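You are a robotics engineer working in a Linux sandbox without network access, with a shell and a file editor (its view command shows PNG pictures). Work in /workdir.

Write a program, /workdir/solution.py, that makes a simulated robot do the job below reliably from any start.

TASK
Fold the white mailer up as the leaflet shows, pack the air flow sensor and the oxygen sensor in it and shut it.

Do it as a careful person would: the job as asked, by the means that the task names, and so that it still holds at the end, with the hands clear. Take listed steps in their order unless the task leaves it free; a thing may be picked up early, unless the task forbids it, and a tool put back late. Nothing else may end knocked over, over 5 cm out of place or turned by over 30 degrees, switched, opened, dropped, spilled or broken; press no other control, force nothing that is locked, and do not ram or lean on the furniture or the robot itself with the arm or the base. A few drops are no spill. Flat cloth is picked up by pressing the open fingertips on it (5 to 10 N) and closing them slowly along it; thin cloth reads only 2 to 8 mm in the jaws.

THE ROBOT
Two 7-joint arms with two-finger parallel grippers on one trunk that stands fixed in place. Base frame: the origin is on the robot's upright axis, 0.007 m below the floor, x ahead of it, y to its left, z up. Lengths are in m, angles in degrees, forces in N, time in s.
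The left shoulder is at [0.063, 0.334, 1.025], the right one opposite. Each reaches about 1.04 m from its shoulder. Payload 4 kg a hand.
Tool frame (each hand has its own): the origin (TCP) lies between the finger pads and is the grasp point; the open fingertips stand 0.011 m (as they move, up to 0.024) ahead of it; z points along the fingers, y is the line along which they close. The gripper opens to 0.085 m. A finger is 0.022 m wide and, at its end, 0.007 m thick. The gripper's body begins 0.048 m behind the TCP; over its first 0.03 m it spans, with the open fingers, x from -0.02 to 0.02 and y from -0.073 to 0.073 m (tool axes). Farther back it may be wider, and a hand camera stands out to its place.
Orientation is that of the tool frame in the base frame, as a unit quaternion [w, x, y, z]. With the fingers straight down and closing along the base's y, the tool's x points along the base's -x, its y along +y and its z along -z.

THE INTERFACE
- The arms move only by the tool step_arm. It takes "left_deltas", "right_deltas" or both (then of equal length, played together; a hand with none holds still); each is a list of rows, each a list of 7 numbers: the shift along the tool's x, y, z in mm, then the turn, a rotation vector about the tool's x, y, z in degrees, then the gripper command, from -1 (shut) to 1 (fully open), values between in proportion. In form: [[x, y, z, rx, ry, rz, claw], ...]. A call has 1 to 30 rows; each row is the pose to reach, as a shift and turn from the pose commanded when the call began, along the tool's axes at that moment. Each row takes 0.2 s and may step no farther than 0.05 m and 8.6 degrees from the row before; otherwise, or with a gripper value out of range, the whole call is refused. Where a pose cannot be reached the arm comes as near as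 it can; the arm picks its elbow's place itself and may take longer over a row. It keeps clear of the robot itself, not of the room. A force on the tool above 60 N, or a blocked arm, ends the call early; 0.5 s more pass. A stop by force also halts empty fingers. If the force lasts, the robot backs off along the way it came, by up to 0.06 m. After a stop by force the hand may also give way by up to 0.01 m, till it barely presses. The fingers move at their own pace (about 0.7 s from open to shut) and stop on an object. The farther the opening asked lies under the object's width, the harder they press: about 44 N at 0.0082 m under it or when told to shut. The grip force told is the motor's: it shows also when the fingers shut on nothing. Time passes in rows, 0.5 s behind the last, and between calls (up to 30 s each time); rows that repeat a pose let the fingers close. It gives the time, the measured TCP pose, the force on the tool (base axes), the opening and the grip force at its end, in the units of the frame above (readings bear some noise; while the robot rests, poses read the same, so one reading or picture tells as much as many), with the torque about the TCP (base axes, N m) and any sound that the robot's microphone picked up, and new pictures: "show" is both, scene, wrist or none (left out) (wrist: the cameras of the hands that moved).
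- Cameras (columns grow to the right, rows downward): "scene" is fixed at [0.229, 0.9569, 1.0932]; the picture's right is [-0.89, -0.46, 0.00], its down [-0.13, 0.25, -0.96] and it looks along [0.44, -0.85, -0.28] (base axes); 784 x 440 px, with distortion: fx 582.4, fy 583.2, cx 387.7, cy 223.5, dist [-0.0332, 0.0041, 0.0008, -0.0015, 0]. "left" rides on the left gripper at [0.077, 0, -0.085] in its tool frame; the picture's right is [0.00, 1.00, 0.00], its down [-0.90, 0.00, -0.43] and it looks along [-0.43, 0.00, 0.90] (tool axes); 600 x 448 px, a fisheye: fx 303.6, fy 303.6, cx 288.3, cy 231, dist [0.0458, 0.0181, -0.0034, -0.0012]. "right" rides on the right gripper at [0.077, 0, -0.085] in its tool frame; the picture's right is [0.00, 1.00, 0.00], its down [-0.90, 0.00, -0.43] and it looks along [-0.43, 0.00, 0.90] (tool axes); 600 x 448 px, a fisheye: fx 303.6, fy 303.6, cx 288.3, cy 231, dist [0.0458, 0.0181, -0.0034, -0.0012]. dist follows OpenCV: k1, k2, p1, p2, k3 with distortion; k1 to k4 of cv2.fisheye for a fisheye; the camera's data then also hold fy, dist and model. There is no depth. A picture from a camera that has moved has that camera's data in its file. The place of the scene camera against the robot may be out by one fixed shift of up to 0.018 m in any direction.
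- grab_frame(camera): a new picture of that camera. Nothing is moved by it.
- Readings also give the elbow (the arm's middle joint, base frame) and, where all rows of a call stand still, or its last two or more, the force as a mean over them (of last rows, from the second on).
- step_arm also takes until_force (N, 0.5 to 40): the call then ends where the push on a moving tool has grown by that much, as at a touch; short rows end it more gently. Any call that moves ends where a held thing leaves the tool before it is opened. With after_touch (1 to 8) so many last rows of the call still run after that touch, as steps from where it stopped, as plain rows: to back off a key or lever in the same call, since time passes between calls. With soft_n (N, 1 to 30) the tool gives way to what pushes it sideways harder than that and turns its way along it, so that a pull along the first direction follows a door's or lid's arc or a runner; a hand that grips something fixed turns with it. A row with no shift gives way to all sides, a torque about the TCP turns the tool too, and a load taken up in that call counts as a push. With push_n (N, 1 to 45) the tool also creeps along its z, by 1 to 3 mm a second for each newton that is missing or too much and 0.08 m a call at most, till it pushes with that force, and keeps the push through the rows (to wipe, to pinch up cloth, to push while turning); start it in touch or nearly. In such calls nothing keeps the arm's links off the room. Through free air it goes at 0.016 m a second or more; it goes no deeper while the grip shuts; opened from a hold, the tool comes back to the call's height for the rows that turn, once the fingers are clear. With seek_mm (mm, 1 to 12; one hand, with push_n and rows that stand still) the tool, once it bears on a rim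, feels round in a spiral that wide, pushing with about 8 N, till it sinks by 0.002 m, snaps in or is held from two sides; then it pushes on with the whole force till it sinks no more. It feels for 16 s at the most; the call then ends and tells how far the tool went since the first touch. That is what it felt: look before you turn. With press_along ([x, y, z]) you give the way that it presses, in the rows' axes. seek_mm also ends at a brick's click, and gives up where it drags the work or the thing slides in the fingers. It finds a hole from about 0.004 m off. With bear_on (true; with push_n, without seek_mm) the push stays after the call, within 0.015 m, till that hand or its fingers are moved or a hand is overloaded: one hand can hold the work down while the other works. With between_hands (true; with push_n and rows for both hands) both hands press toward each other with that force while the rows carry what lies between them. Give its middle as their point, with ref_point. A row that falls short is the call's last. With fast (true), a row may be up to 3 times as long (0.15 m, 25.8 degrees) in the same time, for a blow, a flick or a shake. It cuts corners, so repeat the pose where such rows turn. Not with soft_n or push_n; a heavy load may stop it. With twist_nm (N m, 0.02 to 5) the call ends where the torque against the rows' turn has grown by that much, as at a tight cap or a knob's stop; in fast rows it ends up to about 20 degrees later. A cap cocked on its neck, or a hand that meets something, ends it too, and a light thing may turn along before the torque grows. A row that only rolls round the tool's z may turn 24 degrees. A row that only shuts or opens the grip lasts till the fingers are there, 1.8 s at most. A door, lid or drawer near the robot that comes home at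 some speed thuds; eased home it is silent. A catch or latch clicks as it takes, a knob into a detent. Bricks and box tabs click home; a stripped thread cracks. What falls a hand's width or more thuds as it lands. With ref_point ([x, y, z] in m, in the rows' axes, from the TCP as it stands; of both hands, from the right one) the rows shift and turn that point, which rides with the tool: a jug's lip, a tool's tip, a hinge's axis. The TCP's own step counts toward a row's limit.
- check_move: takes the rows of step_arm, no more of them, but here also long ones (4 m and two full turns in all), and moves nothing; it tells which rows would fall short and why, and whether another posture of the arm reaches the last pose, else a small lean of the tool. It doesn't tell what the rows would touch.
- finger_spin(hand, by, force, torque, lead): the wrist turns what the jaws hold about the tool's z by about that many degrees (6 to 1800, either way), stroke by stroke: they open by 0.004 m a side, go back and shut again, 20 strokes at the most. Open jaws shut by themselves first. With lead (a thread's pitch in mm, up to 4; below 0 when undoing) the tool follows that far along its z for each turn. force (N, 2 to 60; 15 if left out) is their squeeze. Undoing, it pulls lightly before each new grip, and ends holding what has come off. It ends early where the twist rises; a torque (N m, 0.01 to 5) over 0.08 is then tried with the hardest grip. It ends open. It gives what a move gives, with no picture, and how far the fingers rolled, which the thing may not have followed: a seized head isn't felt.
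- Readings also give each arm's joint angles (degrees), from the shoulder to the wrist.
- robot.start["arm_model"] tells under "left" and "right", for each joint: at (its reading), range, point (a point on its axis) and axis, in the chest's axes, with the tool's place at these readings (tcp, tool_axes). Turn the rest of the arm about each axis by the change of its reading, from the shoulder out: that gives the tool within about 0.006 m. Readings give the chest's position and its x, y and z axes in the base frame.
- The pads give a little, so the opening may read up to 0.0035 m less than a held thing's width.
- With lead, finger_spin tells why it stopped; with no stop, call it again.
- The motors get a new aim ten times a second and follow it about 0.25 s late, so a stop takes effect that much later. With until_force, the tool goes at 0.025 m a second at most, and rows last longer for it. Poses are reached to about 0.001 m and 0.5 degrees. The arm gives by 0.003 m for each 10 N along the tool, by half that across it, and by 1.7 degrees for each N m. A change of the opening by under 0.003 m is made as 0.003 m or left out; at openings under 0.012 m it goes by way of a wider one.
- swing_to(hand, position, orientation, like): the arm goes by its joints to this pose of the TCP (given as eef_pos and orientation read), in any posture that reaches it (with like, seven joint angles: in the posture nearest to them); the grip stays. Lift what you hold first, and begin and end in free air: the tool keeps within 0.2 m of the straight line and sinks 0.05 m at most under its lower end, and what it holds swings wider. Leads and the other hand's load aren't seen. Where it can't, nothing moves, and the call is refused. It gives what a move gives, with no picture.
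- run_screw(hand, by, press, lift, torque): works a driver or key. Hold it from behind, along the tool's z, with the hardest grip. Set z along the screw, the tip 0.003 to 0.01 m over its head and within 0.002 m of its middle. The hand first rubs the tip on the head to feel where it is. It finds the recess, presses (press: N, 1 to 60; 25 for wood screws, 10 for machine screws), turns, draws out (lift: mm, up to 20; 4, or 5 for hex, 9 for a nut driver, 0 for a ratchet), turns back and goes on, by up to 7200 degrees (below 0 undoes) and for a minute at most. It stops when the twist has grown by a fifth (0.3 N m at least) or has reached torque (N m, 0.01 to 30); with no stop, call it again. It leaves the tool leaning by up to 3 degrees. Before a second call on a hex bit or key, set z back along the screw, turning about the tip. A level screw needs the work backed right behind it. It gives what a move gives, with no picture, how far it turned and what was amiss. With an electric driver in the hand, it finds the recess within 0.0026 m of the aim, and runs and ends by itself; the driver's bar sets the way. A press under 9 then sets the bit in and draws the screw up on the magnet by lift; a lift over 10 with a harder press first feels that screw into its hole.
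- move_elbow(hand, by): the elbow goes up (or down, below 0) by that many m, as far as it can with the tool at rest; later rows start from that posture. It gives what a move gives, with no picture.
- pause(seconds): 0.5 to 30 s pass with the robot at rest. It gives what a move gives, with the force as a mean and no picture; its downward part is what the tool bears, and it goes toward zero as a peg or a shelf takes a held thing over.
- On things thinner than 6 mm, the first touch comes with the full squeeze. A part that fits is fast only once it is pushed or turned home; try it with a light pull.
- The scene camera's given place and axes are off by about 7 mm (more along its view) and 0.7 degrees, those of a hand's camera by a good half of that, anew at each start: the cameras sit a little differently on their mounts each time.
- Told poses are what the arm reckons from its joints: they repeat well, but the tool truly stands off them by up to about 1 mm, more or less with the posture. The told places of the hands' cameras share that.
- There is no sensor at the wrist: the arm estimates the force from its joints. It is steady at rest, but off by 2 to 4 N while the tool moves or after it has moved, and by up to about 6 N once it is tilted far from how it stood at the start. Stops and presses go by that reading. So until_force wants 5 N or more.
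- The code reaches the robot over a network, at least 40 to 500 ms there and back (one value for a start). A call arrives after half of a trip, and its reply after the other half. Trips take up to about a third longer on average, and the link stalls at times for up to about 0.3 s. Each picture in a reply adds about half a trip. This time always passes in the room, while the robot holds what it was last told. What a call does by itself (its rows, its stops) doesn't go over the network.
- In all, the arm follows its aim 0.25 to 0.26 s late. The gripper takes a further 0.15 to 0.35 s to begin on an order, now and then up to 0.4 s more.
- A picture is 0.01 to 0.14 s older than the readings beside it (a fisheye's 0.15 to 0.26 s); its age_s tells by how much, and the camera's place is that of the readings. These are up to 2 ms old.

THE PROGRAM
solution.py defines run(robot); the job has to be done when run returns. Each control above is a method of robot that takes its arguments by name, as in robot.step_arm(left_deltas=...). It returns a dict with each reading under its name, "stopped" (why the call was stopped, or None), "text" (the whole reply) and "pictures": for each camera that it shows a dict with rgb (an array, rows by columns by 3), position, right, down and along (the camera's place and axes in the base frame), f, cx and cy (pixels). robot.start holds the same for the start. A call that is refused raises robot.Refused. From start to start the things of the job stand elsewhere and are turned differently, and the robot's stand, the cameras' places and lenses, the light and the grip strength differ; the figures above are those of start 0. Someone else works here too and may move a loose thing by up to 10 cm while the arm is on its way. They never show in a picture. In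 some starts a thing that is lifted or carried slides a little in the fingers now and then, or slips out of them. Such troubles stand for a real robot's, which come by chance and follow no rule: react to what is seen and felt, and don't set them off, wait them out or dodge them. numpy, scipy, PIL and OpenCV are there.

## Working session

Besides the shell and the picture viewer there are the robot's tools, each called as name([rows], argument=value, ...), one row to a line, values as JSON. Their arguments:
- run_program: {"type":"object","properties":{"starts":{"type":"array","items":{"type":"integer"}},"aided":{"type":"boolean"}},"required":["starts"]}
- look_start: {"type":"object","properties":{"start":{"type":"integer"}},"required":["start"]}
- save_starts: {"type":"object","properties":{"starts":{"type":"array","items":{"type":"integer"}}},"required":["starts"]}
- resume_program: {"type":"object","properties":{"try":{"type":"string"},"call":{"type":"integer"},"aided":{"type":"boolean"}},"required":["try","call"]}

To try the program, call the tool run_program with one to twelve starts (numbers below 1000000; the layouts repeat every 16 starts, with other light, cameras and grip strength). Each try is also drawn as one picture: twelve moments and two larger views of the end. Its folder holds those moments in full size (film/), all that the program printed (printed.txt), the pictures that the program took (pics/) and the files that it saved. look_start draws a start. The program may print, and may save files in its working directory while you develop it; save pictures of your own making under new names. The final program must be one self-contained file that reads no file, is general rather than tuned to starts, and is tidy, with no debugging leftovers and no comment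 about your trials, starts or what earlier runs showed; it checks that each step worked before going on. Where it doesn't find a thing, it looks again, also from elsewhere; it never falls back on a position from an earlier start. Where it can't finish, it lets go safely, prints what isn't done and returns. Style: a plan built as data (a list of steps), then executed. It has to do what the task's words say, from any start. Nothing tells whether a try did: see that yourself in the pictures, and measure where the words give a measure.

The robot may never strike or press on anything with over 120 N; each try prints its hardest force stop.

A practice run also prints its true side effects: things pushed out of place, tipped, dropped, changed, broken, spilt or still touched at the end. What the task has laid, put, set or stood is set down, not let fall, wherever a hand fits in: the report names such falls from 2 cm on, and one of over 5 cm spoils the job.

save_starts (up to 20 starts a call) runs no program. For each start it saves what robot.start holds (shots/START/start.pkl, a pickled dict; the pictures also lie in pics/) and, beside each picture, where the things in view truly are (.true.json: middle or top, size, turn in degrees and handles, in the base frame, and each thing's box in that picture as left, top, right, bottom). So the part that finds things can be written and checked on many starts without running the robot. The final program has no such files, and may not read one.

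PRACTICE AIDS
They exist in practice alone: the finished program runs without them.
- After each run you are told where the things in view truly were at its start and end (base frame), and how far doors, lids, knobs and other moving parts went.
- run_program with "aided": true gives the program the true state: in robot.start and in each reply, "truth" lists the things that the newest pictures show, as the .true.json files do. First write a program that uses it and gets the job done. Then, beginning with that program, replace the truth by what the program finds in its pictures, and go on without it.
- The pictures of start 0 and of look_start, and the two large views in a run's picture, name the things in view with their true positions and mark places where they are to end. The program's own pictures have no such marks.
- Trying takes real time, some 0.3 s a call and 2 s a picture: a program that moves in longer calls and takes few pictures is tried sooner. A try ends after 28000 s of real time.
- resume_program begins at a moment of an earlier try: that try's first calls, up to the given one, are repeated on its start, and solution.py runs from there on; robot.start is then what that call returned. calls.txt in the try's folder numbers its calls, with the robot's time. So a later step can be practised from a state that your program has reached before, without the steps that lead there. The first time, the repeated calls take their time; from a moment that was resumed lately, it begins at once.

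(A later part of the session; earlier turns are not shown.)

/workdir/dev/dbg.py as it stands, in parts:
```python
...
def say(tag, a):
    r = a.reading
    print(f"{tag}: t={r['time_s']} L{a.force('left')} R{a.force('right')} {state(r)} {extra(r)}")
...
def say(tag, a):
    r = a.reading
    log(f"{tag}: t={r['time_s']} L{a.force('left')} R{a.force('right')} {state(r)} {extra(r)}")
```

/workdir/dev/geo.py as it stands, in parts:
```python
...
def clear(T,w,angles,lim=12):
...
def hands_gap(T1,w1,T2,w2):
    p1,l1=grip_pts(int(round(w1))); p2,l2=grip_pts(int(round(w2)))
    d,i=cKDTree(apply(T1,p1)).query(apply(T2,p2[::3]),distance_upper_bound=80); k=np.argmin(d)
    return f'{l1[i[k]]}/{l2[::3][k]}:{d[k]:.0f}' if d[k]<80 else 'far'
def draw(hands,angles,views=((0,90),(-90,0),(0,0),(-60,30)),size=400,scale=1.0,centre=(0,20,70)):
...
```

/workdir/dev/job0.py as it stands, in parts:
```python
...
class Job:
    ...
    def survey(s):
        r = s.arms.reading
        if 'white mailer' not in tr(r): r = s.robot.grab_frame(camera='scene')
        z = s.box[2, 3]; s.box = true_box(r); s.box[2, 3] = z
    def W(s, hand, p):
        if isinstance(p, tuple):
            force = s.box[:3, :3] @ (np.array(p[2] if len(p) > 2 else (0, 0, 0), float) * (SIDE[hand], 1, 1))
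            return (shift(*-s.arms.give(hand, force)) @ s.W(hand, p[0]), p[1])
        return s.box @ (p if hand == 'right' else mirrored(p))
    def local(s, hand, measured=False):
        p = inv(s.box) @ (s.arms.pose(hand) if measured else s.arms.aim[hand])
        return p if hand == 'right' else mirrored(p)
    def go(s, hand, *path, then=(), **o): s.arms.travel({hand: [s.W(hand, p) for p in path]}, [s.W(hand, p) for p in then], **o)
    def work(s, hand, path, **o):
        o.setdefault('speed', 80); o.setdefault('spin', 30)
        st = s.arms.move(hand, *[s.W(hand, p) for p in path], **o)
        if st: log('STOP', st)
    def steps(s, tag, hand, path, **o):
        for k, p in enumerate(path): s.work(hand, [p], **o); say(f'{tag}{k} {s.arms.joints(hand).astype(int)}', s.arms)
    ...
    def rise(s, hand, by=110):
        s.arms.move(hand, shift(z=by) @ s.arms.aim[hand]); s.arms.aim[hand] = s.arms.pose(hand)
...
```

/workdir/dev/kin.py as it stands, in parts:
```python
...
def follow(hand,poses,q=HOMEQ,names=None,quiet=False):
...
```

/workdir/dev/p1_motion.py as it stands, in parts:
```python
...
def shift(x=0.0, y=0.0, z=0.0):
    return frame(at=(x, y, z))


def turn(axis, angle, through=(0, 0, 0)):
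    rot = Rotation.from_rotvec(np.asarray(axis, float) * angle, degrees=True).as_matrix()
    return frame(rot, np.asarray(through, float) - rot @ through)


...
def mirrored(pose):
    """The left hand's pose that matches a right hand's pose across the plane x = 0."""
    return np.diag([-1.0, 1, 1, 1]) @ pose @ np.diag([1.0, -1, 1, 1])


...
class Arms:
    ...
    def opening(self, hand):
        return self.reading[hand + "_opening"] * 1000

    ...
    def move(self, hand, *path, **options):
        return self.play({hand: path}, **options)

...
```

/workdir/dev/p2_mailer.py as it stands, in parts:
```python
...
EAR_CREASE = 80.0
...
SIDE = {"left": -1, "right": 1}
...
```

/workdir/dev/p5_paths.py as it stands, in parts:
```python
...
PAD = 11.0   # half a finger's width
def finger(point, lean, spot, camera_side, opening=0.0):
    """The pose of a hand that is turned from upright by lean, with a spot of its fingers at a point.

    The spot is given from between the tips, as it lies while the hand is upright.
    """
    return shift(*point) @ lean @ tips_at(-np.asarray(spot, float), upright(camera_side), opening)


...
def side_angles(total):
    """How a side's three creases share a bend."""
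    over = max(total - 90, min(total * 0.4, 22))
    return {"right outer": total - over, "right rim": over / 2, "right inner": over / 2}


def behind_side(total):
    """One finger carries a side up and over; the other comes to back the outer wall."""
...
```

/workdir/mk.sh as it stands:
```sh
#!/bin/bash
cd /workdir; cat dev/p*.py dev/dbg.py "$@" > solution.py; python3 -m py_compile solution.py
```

```bash
cd /workdir && for f in dev/e_front.py dev/e_lid.py dev/e_ears.py dev/e1.py dev/geo.py dev/cam.py; do echo "#### $f"; cat $f; done
```

```text
#### dev/e_front.py
def run(robot):
    j = Job(robot); a = j.arms; R, L = 'right', 'left'
    j.cage(shift(535, 20, j.box[2, 3]) @ turn(Z, -91))
    j.box[2, 3] += j.hold(L, on_floor(28, 15, 8), 85); say('bear', a)
    path = [behind_front(an) for an in range(0, 137, 8)]
    p0 = shift(0, -8, 0) @ path[0][0]
    j.go(R, (shift(z=60) @ p0, 0), p0, then=path)
    j.work(R, path); say('front', a); rest(a, 8); say('held', a)
    j.work(R, [behind_front(an, 0) for an in (120, 100, 80, 66, 55)]); say('free', a)
    j.go(R, shift(160, 0, 80) @ j.local(R))
    j.rise(L, 90)
    P = front_pinch(77)
    j.go(L, (shift(0, -12, 55) @ P, 30), P); j.work(L, [(P, 0)]); say(f'pinch {a.opening(L)} {a.reading["left_grasp_force"]}', a)
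    tilt = shift(z=1) @ turn(X, 12, (0, -HALF_DEPTH, 0))
    j.work(L, [tilt @ P], show='both'); say('tilt', a); log({k: v['centre'] for k, v in tr(a.reading).items()})
    p0 = behind_lid(10)
    j.go(R, shift(50, 0, 60) @ p0, shift(50, 0, 0) @ p0, then=[p0, behind_lid(90), behind_lid(138)]); j.work(R, [p0], show='scene'); say('under', a)
    j.work(L, [P, (P, 30)]); j.go(L, shift(0, -12, 55) @ P); say('let go', a); j.survey()
    j.hold(L, on_floor(0, -12), 85); say('bear', a)
    j.steps('lid', R, [behind_lid(an) for an in (20, 30, 45, 60, 75, 85)]); rest(a, 3)
    j.work(R, [behind_lid(an) for an in (70, 55, 42)]); say('eased', a)
    j.rise(L, 90); j.survey(); j.hold(L, on_side(), 60); say('bear', a)
    j.work(R, [behind_lid(an) for an in range(50, 121, 10)]); say('lid', a)
    j.steps('lid', R, [behind_lid(an) for an in (130, 136, 141)]); rest(a, 8); say('held', a)
    j.work(R, [behind_lid(an) for an in range(130, 59, -10)]); say('free', a)
    j.go(R, shift(110, 0, 0) @ j.local(R), show='both')
#### dev/e_lid.py
def run(robot):
    j = Job(robot); a = j.arms; R, L = 'right', 'left'
    a.jaws[L] = 0; P = j.local(L)
    tilt = shift(z=8) @ turn(Y, -12, (-121, 0, 0)); tilt = np.diag([-1.,1,1,1]) @ tilt @ np.diag([-1.,1,1,1])
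    j.work(L, [tilt @ P], show='both'); say('tilt', a); log({k: v.get('centre') for k, v in tr(a.reading).items() if 'lid' in k or 'tuck' in k})
    p0 = behind_lid(10)
    j.go(R, shift(50, 0, 60) @ p0, shift(50, 0, 0) @ p0, then=[p0, behind_lid(90), behind_lid(138)]); j.work(R, [p0], show='scene'); say('under', a)
    j.work(L, [P, (P, 30)]); j.go(L, shift(0, -12, 55) @ P); say('let go', a); j.survey()
    j.hold(L, on_floor(0, -12), 85); say('bear', a)
    j.steps('lid', R, [behind_lid(an) for an in (20, 30, 45, 60, 75, 85)]); rest(a, 3)
    j.work(R, [behind_lid(an) for an in (70, 55, 42)]); say('eased', a)
    j.rise(L, 90); j.survey(); j.hold(L, on_side(), 60); say('bear', a)
    j.work(R, [behind_lid(an) for an in range(50, 121, 10)]); say('lid', a)
    j.steps('lid', R, [behind_lid(an) for an in (130, 136, 141)]); rest(a, 8); say('held', a)
    j.work(R, [behind_lid(an) for an in range(130, 59, -10)]); say('free', a)
    j.go(R, shift(110, 0, 0) @ j.local(R), show='both')
#### dev/e_ears.py
def run(robot):
    j = Job(robot); a = j.arms; R, L = 'right', 'left'
    for h, o in ((R, L), (L, R)):
        if h == L:
            j.hold(R, on_side(), 60); j.rise(L, 110); j.survey()
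        for w in ('back', 'front'):
            path = [behind_ear(w, 80, an) for an in range(-20, 141, 10)]
            j.go(h, (shift(40, 0, 70) @ path[0][0], 0), shift(25, 0, 0) @ path[0][0], path[0][0], then=path)
            j.work(h, path[:12]); say(f'{h} {w} 90', a)
            j.work(h, path[12:], show='wrist'); say('140', a); rest(a, 6)
            j.work(h, [behind_ear(w, 80, an)[0] for an in range(130, 49, -20)]); 
            j.go(h, shift(50, 0, 30) @ j.local(h), show='wrist'); say('free', a)
    robot.grab_frame(camera='scene')
#### dev/e1.py
def run(robot):
    j = Job(robot); a = j.arms; R, L = 'right', 'left'
    j.go(L, shift(80, 0, 60) @ j.local(L))
    j.rise(R, 110); j.survey()
    P = front_pinch(80)
    j.go(R, (shift(0, -10, 55) @ P, 30), P); j.work(R, [(P, 0)]); say('pinch', a)
    j.work(R, [shift(z=3) @ turn(Y, 10, (100, 0, 0)) @ P], show='scene'); say('tilt', a)
    path = [behind_side(t) for t in range(20, 271, 10)]
    p0 = path[0][0]
    j.go(L, shift(40, 0, 60) @ p0, shift(40, 0, 0) @ p0, then=path); j.work(L, [p0], show='scene'); say('under', a)
    j.work(R, [P, (P, 30)]); j.go(R, shift(0, -10, 55) @ P); say('let go', a); j.survey()
    j.hold(R, on_floor(45, -8, 0, 45), 45); say('bear', a)
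    j.steps('up', L, [behind_side(t) for t in (35, 60, 85, 110)], show='wrist')
    j.steps('over', L, [behind_side(t) for t in (130, 150, 170, 190, 210, 230, 245, 255, 262, 270)], show='wrist')
    P, w = behind_side(270)
    j.work(L, [(P, 7)]); say(f'squeeze {a.opening(L)}', a)
    j.work(L, [(P, 30)], show='both'); say('open', a)
#### dev/geo.py
import glob, sys
for _f in sorted(glob.glob('/workdir/dev/p*.py')): exec(open(_f).read())
exec(open('/workdir/dev/dbg.py').read())
sys.path.insert(0,'/workdir/dev')
import cam
from scipy.spatial import ConvexHull, cKDTree
from functools import lru_cache
def _prism(yz, hx): return np.array([(s*hx,y,z) for y,z in yz for s in (-1,1)])
def _disc(c,r,n=8): return [(c[0]+r*cos(a),c[1]+r*sin(a)) for a in np.arange(n)*360/n]
@lru_cache(None)
def grip_parts(w):
    zf=tip_reach(w)-44.5; yf=w/2+7.5
    th=np.degrees(np.arctan2(37,44)-np.arctan2(yf-13.2,zf+77.5))
    d=(30.6+31.5*cos(th)+4.1*sin(th),-83.5+31.5*sin(th)-4.1*cos(th))
    f={'pad':_prism([(w/2,zf+7),(w/2+8,zf+7),(w/2+8,zf+44.5),(w/2,zf+44.5)],11),
       'follower':_prism(_disc((yf,zf),6)+_disc((yf+18,zf-6.5),6)+[(w/2+12,zf+16),(w/2+3,zf+16)],13.5),
       'spring':_prism(_disc((yf,zf),6)+_disc((13.2,-77.5),6),19.5),
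       'coupler':_prism(_disc(d,6)+_disc((yf+18,zf-6.5),6),13.5),
       'driver':_prism(_disc(d,6)+_disc((30.6,-83.5),7),13.5)}
    P={}
    for k,v in f.items(): P[k+'+']=v; P[k+'-']=v*(1,-1,1)
    cyl=lambda r,z0,z1:np.array([(x,y,z) for x,y in _disc((0,0),r,12) for z in (z0,z1)])
    P['base']=np.vstack([cyl(37.5,-142,-105),_prism([(-42,-95),(42,-95),(-42,-76),(42,-76),(20,-65),(-20,-65)],28)])
    P['wrist']=cyl(44,-142,-350)
    P['vision']=np.array([(x,y,z) for x in (30,70) for y in (-45,45) for z in (-168,-142)],float)
    P['camera']=apply(shift(77,0,-85)@turn(Y,-25.5),[(x,y,z) for x in (-13,13) for y in (-13,13) for z in (-33,0)])
    P['rear']=np.array([(x,y,z) for x in (-35,-55) for y in (-13,13) for z in (-133,-98)],float)
    P['bracket']=np.array([(x,y,z+dz) for x,z in ((30,-125),(75,-103)) for y in (-6,6) for dz in (-4,4)],float)
    return P
def _samp(v,step):
    h=ConvexHull(v); out=[]
    for t in h.simplices:
        a,b,c=v[t]; n=int(max(np.linalg.norm(b-a),np.linalg.norm(c-a),np.linalg.norm(c-b))/step)+1
        i,j=np.mgrid[0:n+1,0:n+1]; m=i+j<=n
        out.append(a+np.outer(i[m]/n,b-a)+np.outer(j[m]/n,c-a))
    p=np.vstack(out); _,k=np.unique(np.round(p/(step*.7)),axis=0,return_index=True)
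    return np.vstack([p[k],v])
@lru_cache(None)
def grip_pts(w):
    P=grip_parts(w); S={k:_samp(v,2.5 if k[:3] in('pad','fol') else 4 if k not in ('wrist','vision') else 8) for k,v in P.items()}
    return np.vstack(list(S.values())), np.array([k for k,v in S.items() for _ in v])
def poly_dist(q,poly):
    poly=np.array(poly,float); a=poly; b=np.roll(poly,-1,0); e=b-a
    t=np.clip(((q[:,None,:2]-a)*e).sum(-1)/(e*e).sum(-1),0,1)
    d=np.linalg.norm(q[:,None,:2]-a-t[...,None]*e,axis=-1).min(1)
    x,y=q[:,0:1],q[:,1:2]
    ins=((((a[:,1]>y)!=(b[:,1]>y))&(x<e[:,0]*(y-a[:,1])/(e[:,1]+1e-12)+a[:,0])).sum(1)%2)==1
    dz=np.abs(q[:,2])-CARD
    return np.where(ins,np.where(dz<-0.6,-d,dz),np.hypot(d,np.maximum(dz,0)))
def clear(T,w,angles,lim=12):
    pts,lab=grip_pts(int(round(w))); p=apply(T,pts); out=[]
    for n in PANELS:
        q=apply(inv(panel_pose(n,angles)),p); m=np.abs(q[:,2])<lim+2
        if not m.any(): continue
        d=poly_dist(q[m],PANELS[n][3]); l=lab[m]; pad=np.char.startswith(l,'pad')
        for mm in (pad,~pad):
            if mm.any():
                k=np.argmin(np.where(mm,d,1e9))
                if d[k]<lim: out.append(f'{n}/{l[k]}:{d[k]:.0f}')
    k=np.argmin(p[:,2])
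    if p[k,2]+CARD<lim: out.append(f'table/{lab[k]}:{p[k,2]+CARD:.0f}')
    return ' '.join(out)
def hands_gap(T1,w1,T2,w2):
    p1,l1=grip_pts(int(round(w1))); p2,l2=grip_pts(int(round(w2)))
    d,i=cKDTree(apply(T1,p1)).query(apply(T2,p2[::3]),distance_upper_bound=80); k=np.argmin(d)
    return f'{l1[i[k]]}/{l2[::3][k]}:{d[k]:.0f}' if d[k]<80 else 'far'
def draw(hands,angles,views=((0,90),(-90,0),(0,0),(-60,30)),size=400,scale=1.0,centre=(0,20,70)):
    ims=[]
    for az,el in views:
        if el==90: az=-90
        f=np.array([cos(az)*cos(el),sin(az)*cos(el),sin(el)]); r=np.array([-sin(az),cos(az),0]); u=np.cross(f,r)
        im=np.full((size,size,3),255,np.uint8)
        pr=lambda P:np.round(np.c_[size/2+(P-centre)@r*scale,size/2-(P-centre)@u*scale]).astype(np.int32)
        for n in PANELS:
            P=apply(panel_pose(n,angles),[(x,y,0) for x,y in PANELS[n][3]])
            o=im.copy(); cv2.fillPoly(o,[pr(P)],(150,200,220)); im=cv2.addWeighted(im,.7,o,.3,0); cv2.polylines(im,[pr(P)],True,(0,0,0),1)
        for (T,w),col in zip(hands,((200,0,0),(0,0,200),(0,150,0),(150,0,150))):
            for v in grip_parts(int(round(w))).values(): cv2.polylines(im,[cv2.convexHull(pr(apply(T,v)))],True,col,1)
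        ims.append(im)
    return np.hstack(ims)
exec(open('/workdir/dev/kin.py').read())
#### dev/cam.py
import numpy as np, cv2, json
def project(c, P):
    P=np.asarray(P,float)-np.asarray(c['position'])
    x=P@np.asarray(c['right']); y=P@np.asarray(c['down']); z=P@np.asarray(c['along'])
    k=c['dist']
    if c['model']=='fisheye':
        r=np.hypot(x,y)+1e-12; t=np.arctan2(r,z); t2=t*t
        d=t*(1+t2*(k[0]+t2*(k[1]+t2*(k[2]+t2*k[3]))))
        u,v=x*d/r,y*d/r
    else:
        a,b=x/z,y/z; r2=a*a+b*b; g=1+r2*(k[0]+r2*(k[1]+r2*k[4]))
        u=a*g+2*k[2]*a*b+k[3]*(r2+2*a*a); v=b*g+k[2]*(r2+2*b*b)+2*k[3]*a*b
    return np.stack([c['f']*u+c['cx'],c['fy']*v+c['cy']],-1)
def rect(c,o,ex,ey,xr,yr,res):
    xs=np.arange(xr[0],xr[1],res); ys=np.arange(yr[1],yr[0],-res)
    P=o+xs[None,:,None]*ex+ys[:,None,None]*ey
    uv=project(c,P).astype(np.float32)
    return cv2.remap(c['rgb'],uv[...,0],uv[...,1],cv2.INTER_CUBIC)
def load(f):
    c=json.load(open(f[:-4]+'.json')); c['rgb']=cv2.imread(f)[...,::-1].copy(); return c
```

View /workdir/start0/pics/000_scene.png

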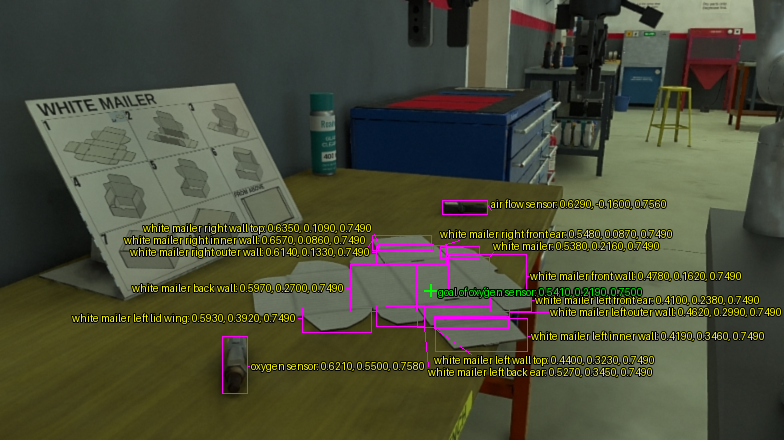

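View /workdir/runs/018_start9/film.png

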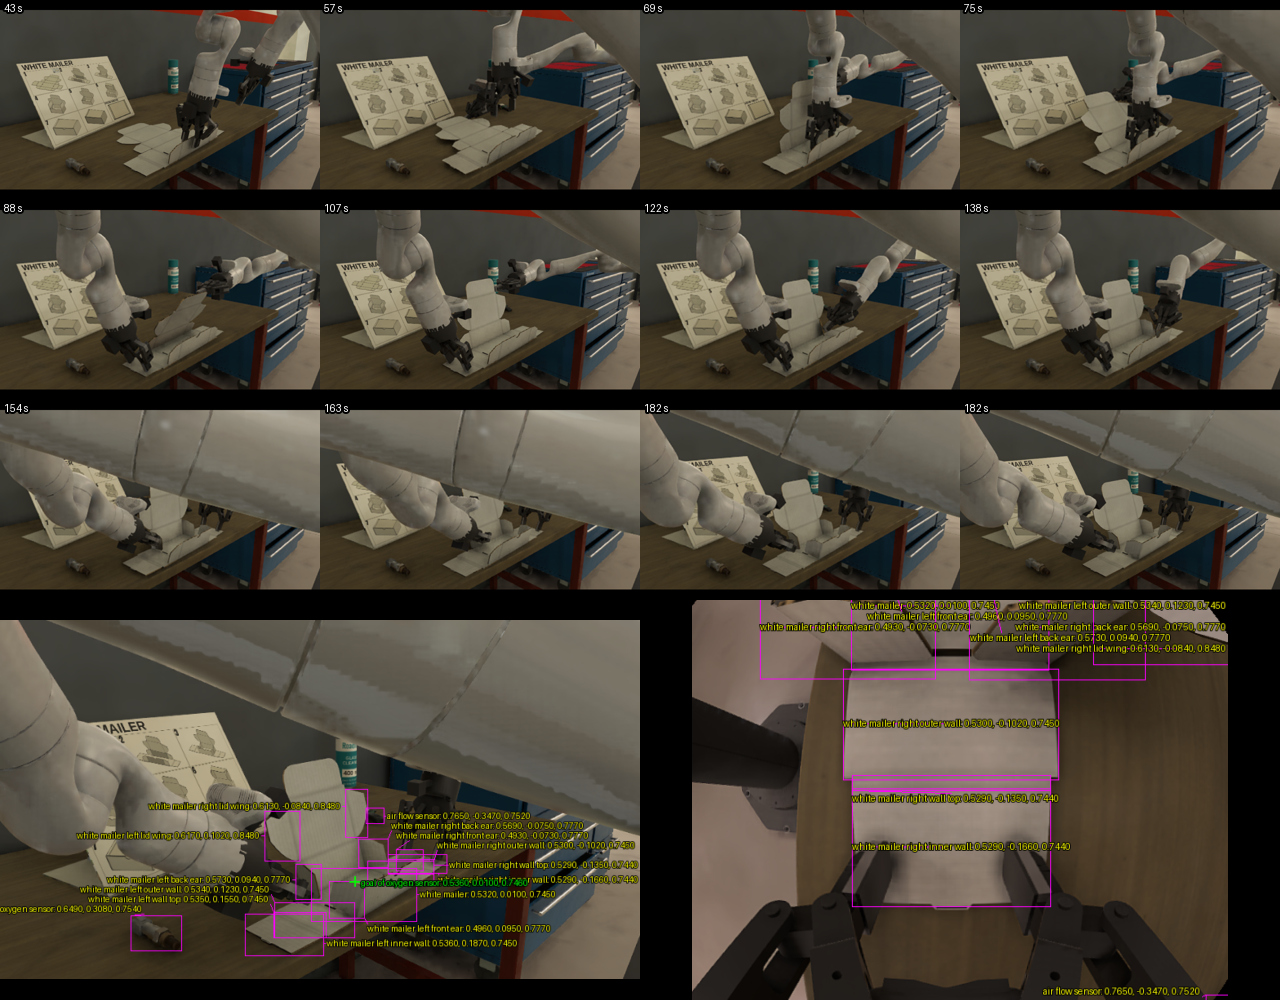

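```bash
cd /workdir && cat dev/kin.py dev/mont.py; cat shots/9/pics/*scene*.true.json | head -150; ls runs/018_start9 runs/018_start9/pics; tail -20 runs/018_start9/calls.txt; ls tmp
```

```text
def _rod(a,t):
    t=np.radians(t); K=np.array([[0,-a[2],a[1]],[a[2],0,-a[0]],[-a[1],a[0],0]])
    return np.eye(3)+np.sin(t)*K+(1-np.cos(t))*K@K
class Chain0:
    def __init__(s, model):
        s.at=np.array(model['at']); s.lim=np.array(model['range']); s.pt=np.array(model['point'])*1000+(0,0,1025); s.ax=unit(model['axis'])
        s.tool=frame(Rotation.from_matrix(np.array(model['tool_axes']).T).as_matrix(), np.array(model['tcp'])*1000+(0,0,1025))
    def fk(s,q):
        R=np.eye(3); p=np.zeros(3); pts=[]; axs=[]
        for i in range(7):
            pts.append(R@s.pt[i]+p); axs.append(R@s.ax[i])
            r=_rod(s.ax[i],q[i]-s.at[i]); p=p+R@(s.pt[i]-r@s.pt[i]); R=R@r
        return frame(R,p)@s.tool,np.array(pts),np.array(axs)
    def ik(s,T,q,it=15):
        q=np.array(q,float); mid=s.lim.mean(1); half=np.ptp(s.lim,axis=1)/2
        for k in range(it):
            F,p,a=s.fk(q); e=np.r_[(T[:3,3]-F[:3,3])/300,np.radians(F[:3,:3]@rotvec(inv(F)@T))]
            if np.linalg.norm(e)<2e-3 and k>1: break
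            J=np.vstack([np.cross(a,F[:3,3]-p).T/300,a.T]); u=(q-mid)/half
            W=np.diag(1/(1+30*u**40)); Ji=W@J.T@np.linalg.inv(J@W@J.T+1e-4*np.eye(6))
            up=np.r_[np.cross(a[:3],p[3]-p[:3])[:,2],0,0,0,0]/400
            d=Ji@e+(np.eye(7)-np.linalg.pinv(J)@J)@(-0.15*u**9+0.02*up)*(k<2)
            d*=min(1,.3/np.abs(d).max()); q=np.clip(q+np.degrees(d),s.lim[:,0],s.lim[:,1])
        return q,apart(s.fk(q)[0],T)
_s=pickle.load(open('/workdir/shots/9/start.pkl','rb'))
CH={h:Chain0(_s['arm_model'][h]) for h in HANDS}
HOMEQ=[0,25,-35,80,15,80,142]
def follow(hand,poses,q=HOMEQ,names=None,quiet=False):
    c=CH[hand]; q=np.array(q,float); ok=True
    for k,T in enumerate(poses):
        T0=c.fk(q)[0]; d,a=apart(T0,T); n=int(max(d/30,a/8))+1; worst=0; m=999
        for i in range(n):
            q,e=c.ik(blend(T0,T,(i+1)/n),q); worst=max(worst,e[0],e[1]*3); m=min(m,(q-c.lim[:,0]).min(),(c.lim[:,1]-q).min())
        ok&=worst<2
        if not quiet: print(hand,names[k] if names else k,np.round(q).astype(int),f'margin {m:.0f}','wrist',np.round(c.fk(q)[1][5]).astype(int),'FAIL %.0f'%worst if worst>2 else '')
    return q if not quiet else (q,ok)
import sys
from PIL import Image
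def mont(files, out, n=3, scale=1.0):
    ims=[Image.open(f).convert('RGB') for f in files]
    ims=[i.resize((int(i.width*scale),int(i.height*scale)),Image.LANCZOS) for i in ims]
    w=max(i.width for i in ims); h=max(i.height for i in ims)
    im=Image.new('RGB',(w*n,h*((len(ims)+n-1)//n)))
    for k,i in enumerate(ims): im.paste(i,((k%n)*w,(k//n)*h))
    im.save(out)
if __name__=='__main__':
    mont(sys.argv[4:],sys.argv[1],int(sys.argv[2]),float(sys.argv[3]))
{"time_s": 0.0, "things": [{"name": "white mailer", "centre": [0.604, -0.086, 0.744], "size": [0.166, 0.103, 0.003], "yaw": -96.0, "tilt": 0, "foot_top_z": [0.743, 0.746], "box": [378, 277, 503, 326]}, {"name": "air flow sensor", "centre": [0.765, -0.347, 0.752], "size": [0.092, 0.048, 0.019], "yaw": -22.0, "tilt": 2, "foot_top_z": [0.741, 0.764], "box": [435, 229, 470, 249]}, {"name": "white mailer inside", "top": [0.608, -0.087, 0.746], "size": [0.122, 0.076], "yaw": -96.0}, {"name": "oxygen sensor", "centre": [0.649, 0.308, 0.754], "size": [0.096, 0.025, 0.022], "yaw": 1.0, "tilt": 0, "foot_top_z": [0.743, 0.765], "box": [160, 362, 222, 405]}, {"name": "white mailer right inner wall", "centre": [0.585, -0.262, 0.744], "handles": [[0.583, -0.282, 0.744]], "moves": "turns", "axis": [-0.99, 0.1, 0.0], "pivot": [0.588, -0.233, 0.744], "now": -0.0, "shut_open": [90.0, 0.0], "box": [478, 262, 542, 284]}, {"name": "white mailer right wall top", "centre": [0.589, -0.23, 0.744], "moves": "turns", "axis": [-0.99, 0.1, 0.0], "pivot": [0.589, -0.227, 0.744], "now": -0.0, "shut_open": [90.0, 0.0], "box": [476, 269, 525, 285]}, {"name": "white mailer right outer wall", "centre": [0.592, -0.198, 0.744], "moves": "turns", "axis": [-0.99, 0.1, 0.0], "pivot": [0.595, -0.169, 0.744], "now": -0.0, "shut_open": [90.0, 0.0], "box":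 [453, 270, 525, 294]}, {"name": "white mailer right front ear", "centre": [0.515, -0.18, 0.744], "handles": [[0.517, -0.197, 0.744]], "moves": "turns", "axis": [-0.99, 0.1, 0.0], "pivot": [0.515, -0.157, 0.744], "now": -0.0, "shut_open": [90.0, 0.0], "box": [503, 287, 540, 304]}, {"name": "white mailer right back ear", "centre": [0.672, -0.196, 0.744], "handles": [[0.666, -0.213, 0.744]], "moves": "turns", "axis": [-0.99, 0.1, 0.0], "pivot": [0.676, -0.174, 0.744], "now": 0.0, "shut_open": [90.0, 0.0], "box": [427, 266, 466, 278]}, {"name": "white mailer front wall", "centre": [0.524, -0.078, 0.744], "moves": "turns", "axis": [0.1, 0.99, 0.0], "pivot": [0.553, -0.081, 0.744], "now": 0.0, "shut_open": [90.0, 0.0], "box": [430, 294, 533, 338]}, {"name": "white mailer right lid wing", "centre": [0.753, -0.195, 0.744], "handles": [[0.761, -0.216, 0.744]], "moves": "turns", "axis": [-0.99, 0.1, 0.0], "pivot": [0.753, -0.174, 0.744], "now": 0.0, "shut_open": [90.0, 0.0], "box": [387, 255, 427, 270]}, {"name": "white mailer back wall", "centre": [0.684, -0.095, 0.744], "moves": "turns", "axis": [-0.1, -0.99, 0.0], "pivot": [0.655, -0.092, 0.744], "now": -0.0, "shut_open": [90.0, 0.0], "box": [355, 270, 450, 304]}, {"name": "white mailer lid", "centre": [0.763, -0.103, 0.744], "moves": "turns", "axis": [-0.1, -0.99, 0.0], "pivot": [0.713, -0.098, 0.744], "now": -0.0, "shut_open": [90.0, 0.0], "box": [321, 258, 422, 292]}, {"name": "white mailer left inner wall", "centre": [0.622, 0.089, 0.744], "handles": [[0.625, 0.11, 0.744]], "moves": "turns", "axis": [0.99, -0.1, 0.0], "pivot": [0.619, 0.061, 0.744], "now": -0.0, "shut_open": [90.0, 0.0], "box": [314, 317, 393, 352]}, {"name": "white mailer left front ear", "centre": [0.536, 0.024, 0.744], "handles": [[0.542, 0.04, 0.744]],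 "moves": "turns", "axis": [0.99, -0.1, 0.0], "pivot": [0.531, 0.002, 0.744], "now": -0.0, "shut_open": [90.0, 0.0], "box": [409, 324, 461, 345]}, {"name": "white mailer left wall top", "centre": [0.619, 0.058, 0.744], "moves": "turns", "axis": [0.99, -0.1, 0.0], "pivot": [0.619, 0.054, 0.744], "now": -0.0, "shut_open": [90.0, 0.0], "box": [346, 315, 396, 339]}]}runs/018_start9:
calls.txt
film
film.png
log.txt
pics
printed.txt
solution.py

runs/018_start9/pics:
060_right.json
060_right.png
060_scene.json
060_scene.png
064_right.json
064_right.png
068_right.json
068_right.png
072_right.json
072_right.png
076_right.json
076_right.png
086_left.json
086_left.png
090_left.json
090_left.png
093_left.json
093_left.png
097_left.json
097_left.png
099_scene.json
099_scene.png
55 140.2 s step_arm
56 141.2 s step_arm
57 142.7 s step_arm
58 144.3 s step_arm
59 145.6 s step_arm
60 146.6 s step_arm
61 149.2 s step_arm
62 151.3 s step_arm
63 154.3 s step_arm
64 155.9 s step_arm
65 162.6 s pause
66 164.4 s step_arm
67 165.5 s step_arm
68 167.5 s step_arm
69 170.6 s step_arm
70 172.2 s step_arm
71 178.9 s pause
72 180.7 s step_arm
73 181.7 s step_arm
74 181.9 s grab_frame
a.py
all_left0.png
all_left1.png
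all_right0.png
all_right1.png
all_scene0.png
all_scene1.png
leaf.png
m.png
```

View /workdir/tmp/leaf.png

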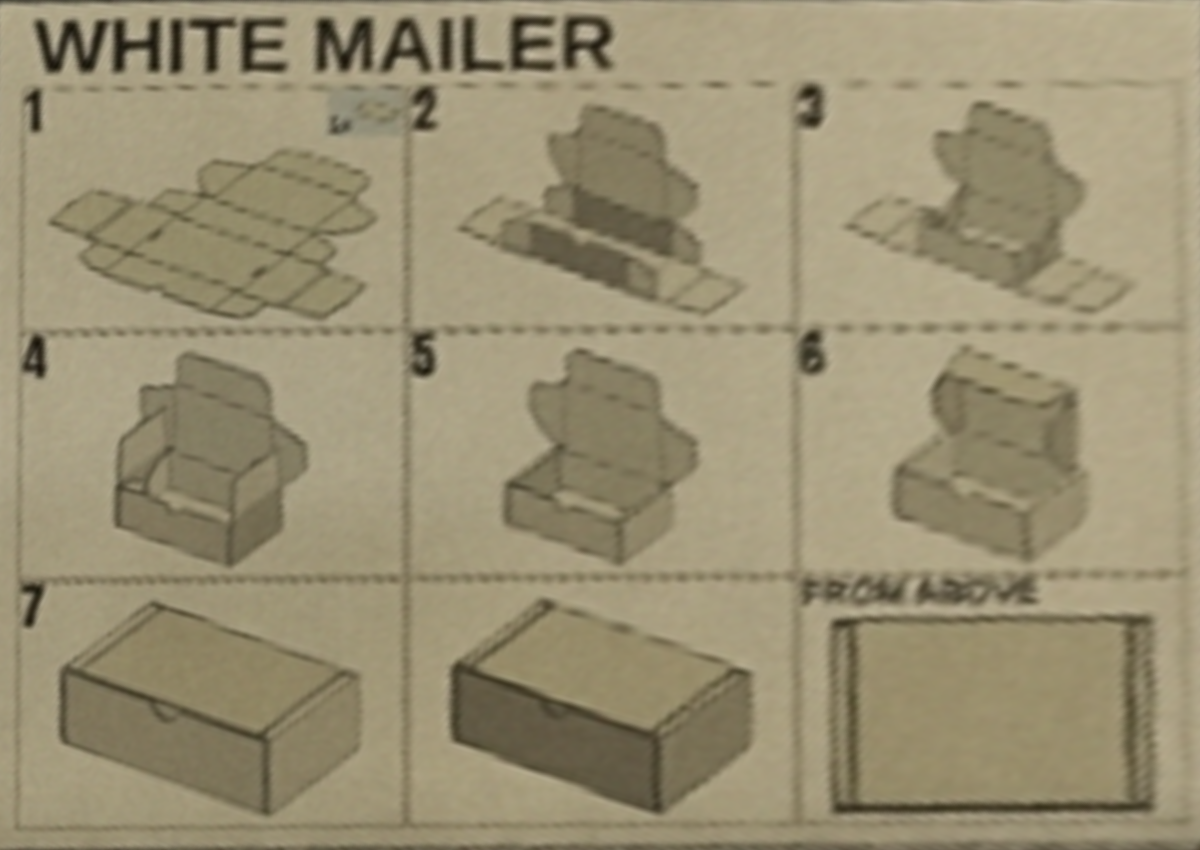

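View /workdir/tmp/all_scene0.png

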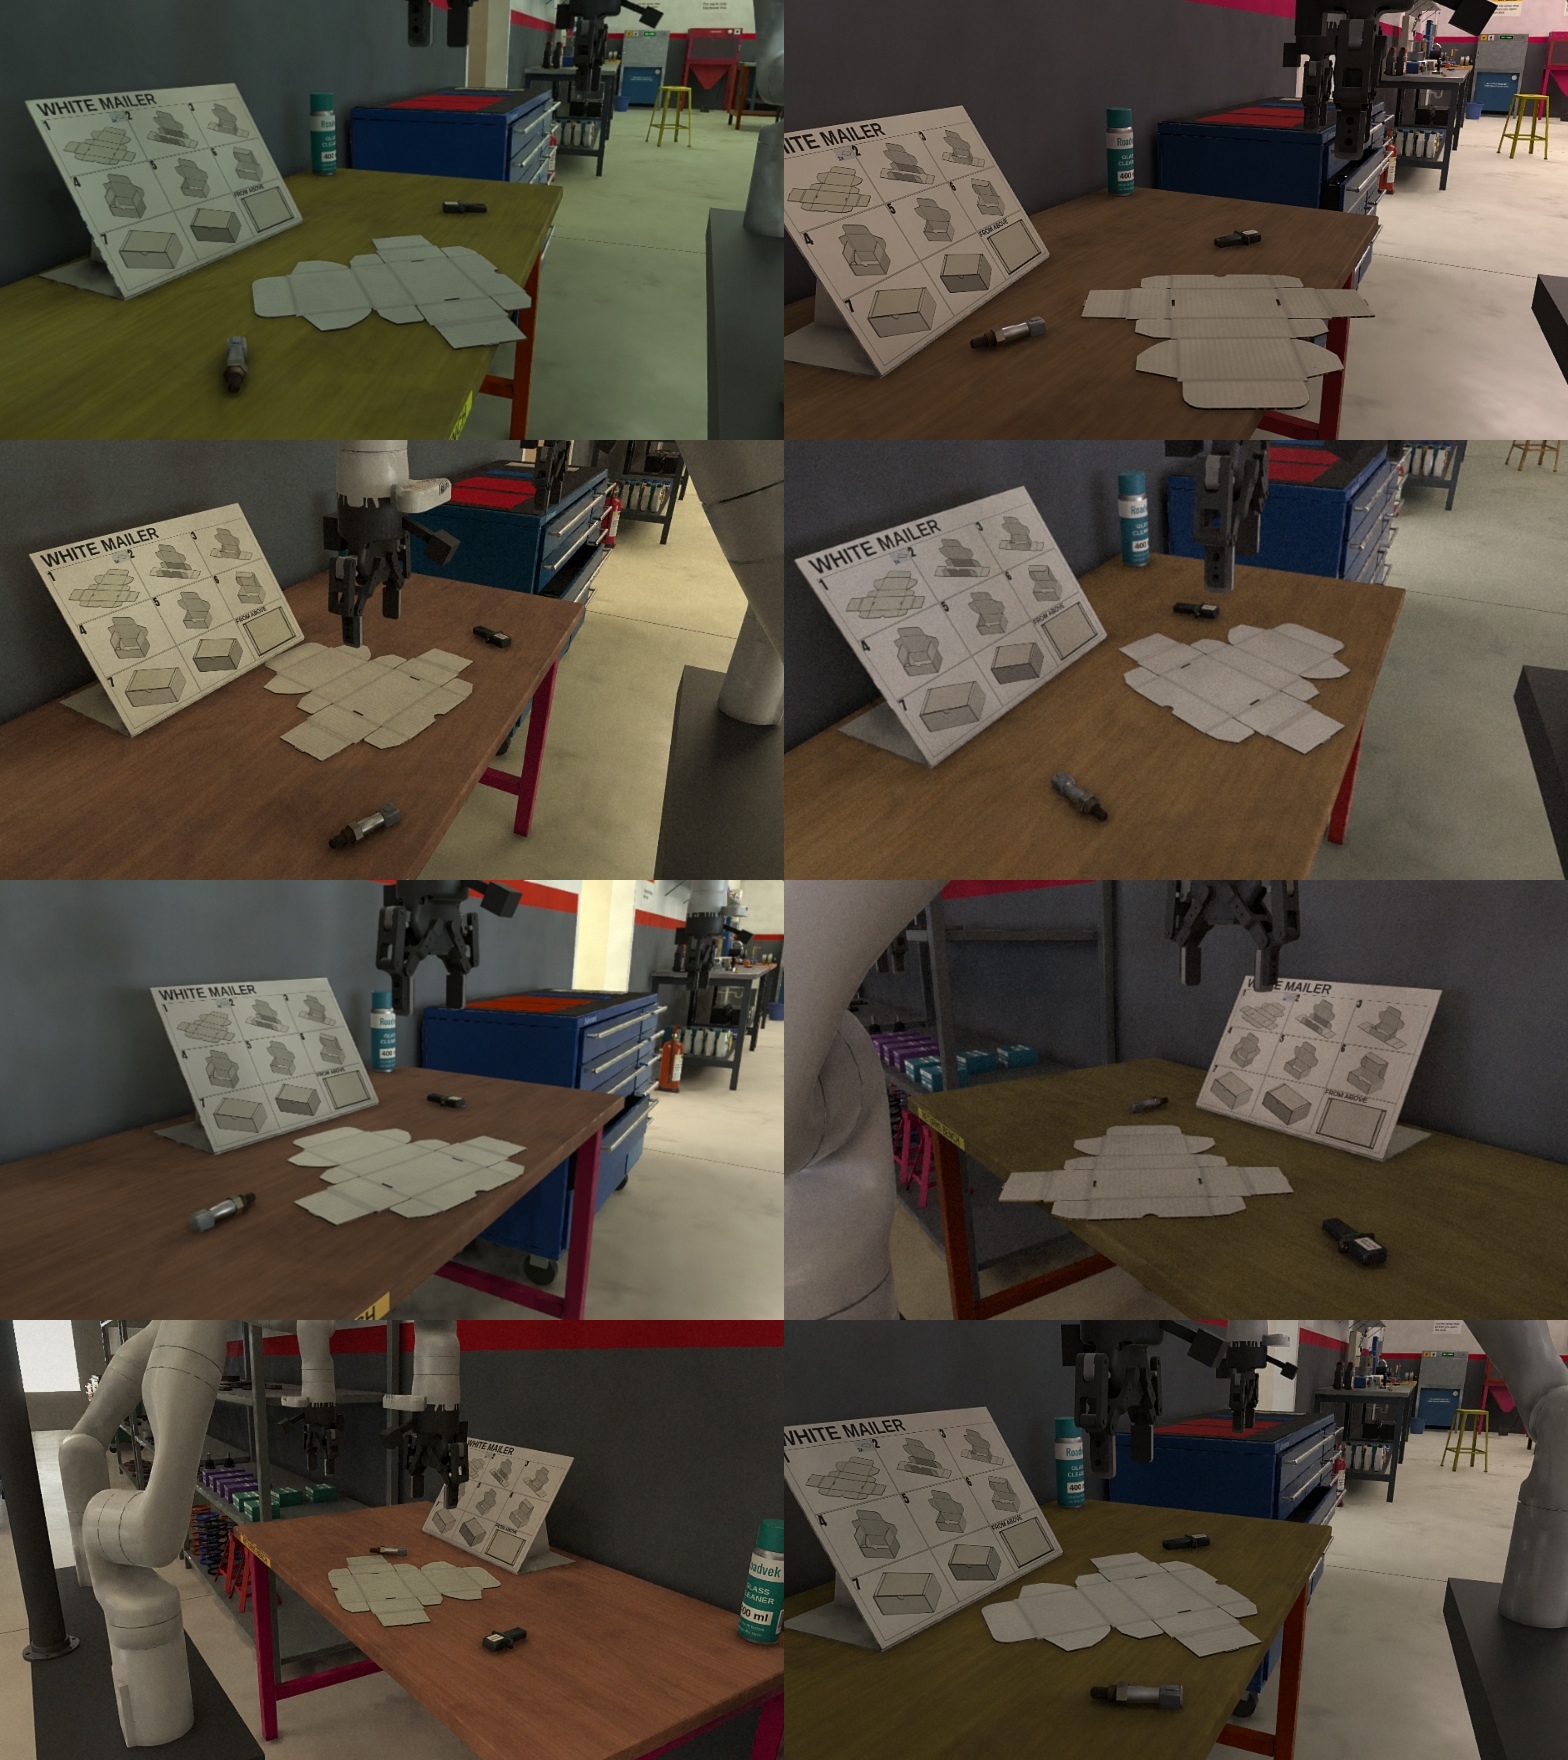

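```bash
cd /workdir && cat >> dev/p5_paths.py <<'EOF'


def on_ears(opening, height):
    """The fingers lie across the top edges of a side's two ears, one on each."""
    return finger((86, 0, height), turn(Y, 70), (PAD, 0, 16), 180, opening), opening


def side_pinch(opening=0.0):
    """The fingers stand astride the middle of a side."""
    return finger((EAR_CREASE, 0, 24), turn(X, 8), (0, 0, 15), -90), opening
EOF
cat > tmp/a.py <<'EOF'
exec(open('/workdir/dev/geo.py').read())
def A(w,e=79,**k):
    d={'front':w,'back':w}
    for s in SIDE:
        for q in('front','back'): d[f'{s} {q} ear']=e
    d.update(k); return d
for w,o,h in ((74,56,58),(80,44,56),(86,32,54),(92,20,50)):
    P,_=on_ears(o,h); print(w,clear(P,o,A(w)), hands_gap(mirrored(P),o,side_pinch()[0],40))
print(clear(side_pinch()[0],40,A(89))); print(clear(side_pinch()[0],3,A(89,90)))
for t in range(20,271,15):
    P,o=behind_side(t); print(t,round(o),clear(P,o,A(89,90,**side_angles(t))),hands_gap(P,o,mirrored(side_pinch()[0]),3))
B=shift(535,10,745)@turn(Z,-91)
follow('right',[B@side_pinch()[0]]); follow('right',[B@on_ears(50,56)[0]]+[B@behind_side(t)[0] for t in (20,90,150,200,270)])
ims=[draw([behind_side(t),(mirrored(side_pinch()[0]),3)],A(89,90,**side_angles(t)),views=((-90,0),),size=400,scale=1.1,centre=(50,0,80)) for t in (20,60,110,150,180,210,240,270)]
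cv2.imwrite('tmp/m.png',np.vstack([np.hstack(ims[:4]),np.hstack(ims[4:])]))
EOF
python3 tmp/a.py
```

```text
74 right front ear/pad-:-0 right front ear/follower-:11 right back ear/pad+:-0 right back ear/follower+:11 far
80 right front ear/pad-:0 right front ear/follower-:11 right back ear/pad+:0 right back ear/follower+:11 right wing/coupler+:11 far
86 right front ear/pad-:0 right front ear/follower-:11 right back ear/pad+:0 right back ear/follower+:11 right wing/coupler+:7 far
92 right front ear/pad-:1 right front ear/follower-:11 right back ear/pad+:1 right back ear/follower+:11 right wing/coupler+:5 far
floor/pad+:8 right front ear/pad-:9 right front ear/follower-:12 right back ear/pad-:9 right back ear/follower-:12 right outer/pad-:8 table/pad-:11
floor/pad+:6 right front ear/pad-:-0 right front ear/spring-:1 right back ear/pad-:-0 right back ear/follower-:2 right outer/pad-:6 table/pad-:9
20 0 right inner/pad+:-5 right inner/follower+:11 far
35 0 right inner/pad+:-17 right inner/follower+:12 far
50 0 right inner/pad+:-16 far
65 5 right inner/pad+:-16 far
80 21 right inner/pad+:-16 far
95 36 right inner/pad+:-15 far
110 52 right inner/pad+:-14 far
125 52 right inner/pad+:-1 pad+/coupler-:76
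140 52 right outer/pad-:10 right rim/pad-:10 right inner/pad+:-0 pad+/coupler-:65
155 48 right front ear/pad-:4 right outer/pad-:1 right rim/pad-:2 right inner/pad+:-0 pad+/coupler-:57
170 49 right front ear/pad-:3 right back ear/pad-:11 right outer/pad-:-0 right rim/pad-:4 right inner/pad+:-0 pad+/coupler-:55
185 49 right front ear/pad-:3 right back ear/pad-:8 right outer/pad-:-0 right rim/pad-:5 right inner/pad+:-0 coupler+/coupler-:47
200 47 right front ear/pad-:3 right back ear/pad-:7 right outer/pad-:-0 right outer/follower-:12 right rim/pad-:8 right inner/pad+:-0 follower+/coupler-:45
215 43 right front ear/pad-:3 right back ear/pad-:7 right outer/pad-:0 right outer/follower-:11 right rim/pad-:11 right inner/pad+:0 follower+/coupler-:47
230 36 right front ear/pad-:3 right back ear/pad-:7 right outer/pad-:0 right outer/follower-:11 right rim/pad-:12 right inner/pad+:0 coupler+/coupler-:51
245 27 right front ear/pad-:4 right front ear/follower-:11 right back ear/pad-:7 right outer/pad-:0 right outer/follower-:8 right rim/pad-:8 right rim/follower-:10 right inner/pad+:0 right inner/follower+:10 coupler+/coupler-:47
260 17 right front ear/pad-:4 right front ear/follower-:8 right back ear/pad-:7 right back ear/follower-:11 right outer/pad-:0 right outer/follower-:5 right rim/pad-:5 right rim/follower-:6 right inner/pad+:0 right inner/follower+:6 coupler+/coupler-:41
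right 0 [ 17  48 -24  94  36  40 119] margin 35 wrist [ 489  -69 1085] 
right 0 [-33  76 -47  98 -41  37 138] margin 35 wrist [ 528 -368  919] 
right 1 [-51  83 -70 101  35  39 163] margin 12 wrist [ 512 -437  977] 
right 2 [-44  77 -76 103  37  37 150] margin 15 wrist [ 513 -367 1043] 
right 3 [-26  63 -67 101  40  35 133] margin 31 wrist [ 516 -247 1088] 
right 4 [-11  57 -56  95  42  42 123] margin 45 wrist [ 517 -157 1102] 
right 5 [  5  55 -45  87  44  56 116] margin 52 wrist [ 519  -70 1098] 
```

View /workdir/tmp/m.png

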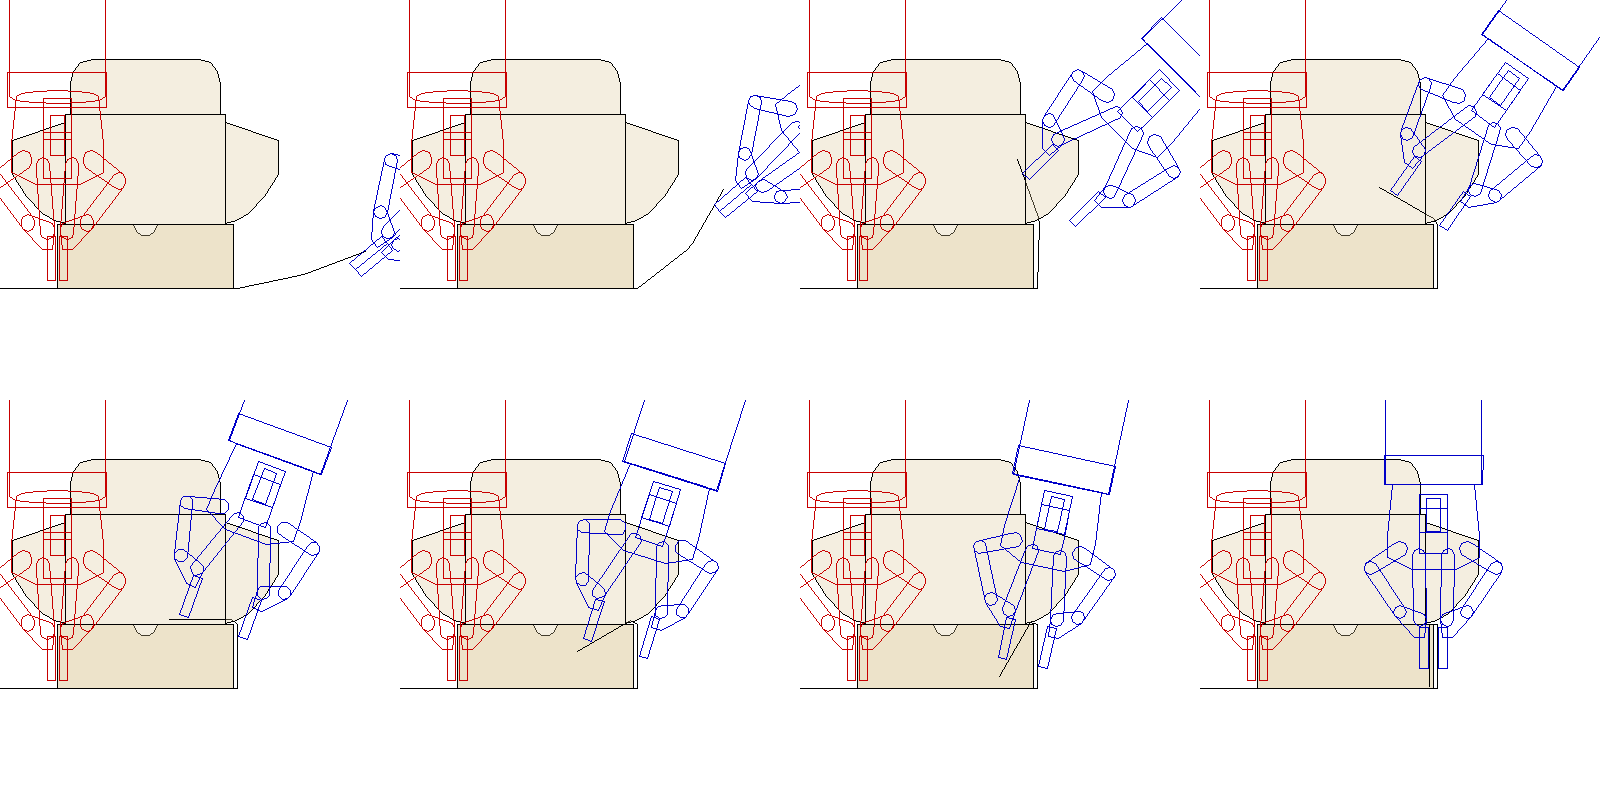

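```bash
cd /workdir && sed -i 's/finger((EAR_CREASE, 0, 24), turn(X, 8)/finger((EAR_CREASE, 0, 27), turn(X, 8)/' dev/p5_paths.py && cat > dev/e1.py <<'EOF'
def run(robot):
    j = Job(robot); a = j.arms; R, L = 'right', 'left'
    j.go(L, shift(40, 0, 40) @ j.local(L))
    j.rise(R, 110); j.survey()
    P = side_pinch()[0]
    j.go(R, (shift(z=70) @ P, 40), show='wrist')
    j.go(L, on_ears(58, 85)); j.work(L, [on_ears(58, 64)])
    a.move(L, j.W(L, on_ears(58, 48)), until_force=5, show='both'); say(f'touch {j.local(L)[2,3]-on_ears(58,0)[0][2,3]:.1f}', a)
    j.steps('draw', L, [on_ears(o, h) for o, h in ((50, 53), (42, 52), (34, 50), (26, 48), (18, 46), (26, 48))], show='wrist')
    j.work(R, [P]); j.work(R, [(P, 0)], show='wrist'); say(f'pinch {a.opening(R)}', a)
    j.go(L, on_ears(26, 80), show='wrist'); say('off', a)
    j.work(R, [shift(z=3) @ turn(Y, 10, (100, 0, 0)) @ P], show='both'); say('tilt', a)
    path = [behind_side(t) for t in range(20, 271, 10)]
    p0 = path[0][0]
    j.go(L, shift(170, 0, 20) @ j.local(L))
    j.go(L, (shift(40, 0, 60) @ p0, 0), shift(40, 0, 0) @ p0, then=path); j.work(L, [p0], show='both'); say('under', a)
    j.work(R, [P], show='wrist'); say('down', a)
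    j.steps('up', L, [behind_side(t) for t in (35, 60, 85, 110)], show='wrist')
    j.steps('over', L, [behind_side(t) for t in (130, 150, 170, 190, 210, 230, 245, 255, 262, 270)], show='wrist')
    P, w = behind_side(270)
    j.work(L, [(P, 7)], show='wrist'); say(f'squeeze {a.opening(L)}', a)
    j.work(L, [(P, 30)], show='both'); say('open', a)
EOF
./mk.sh dev/job0.py dev/e1.py
```

```text
(no output)
```

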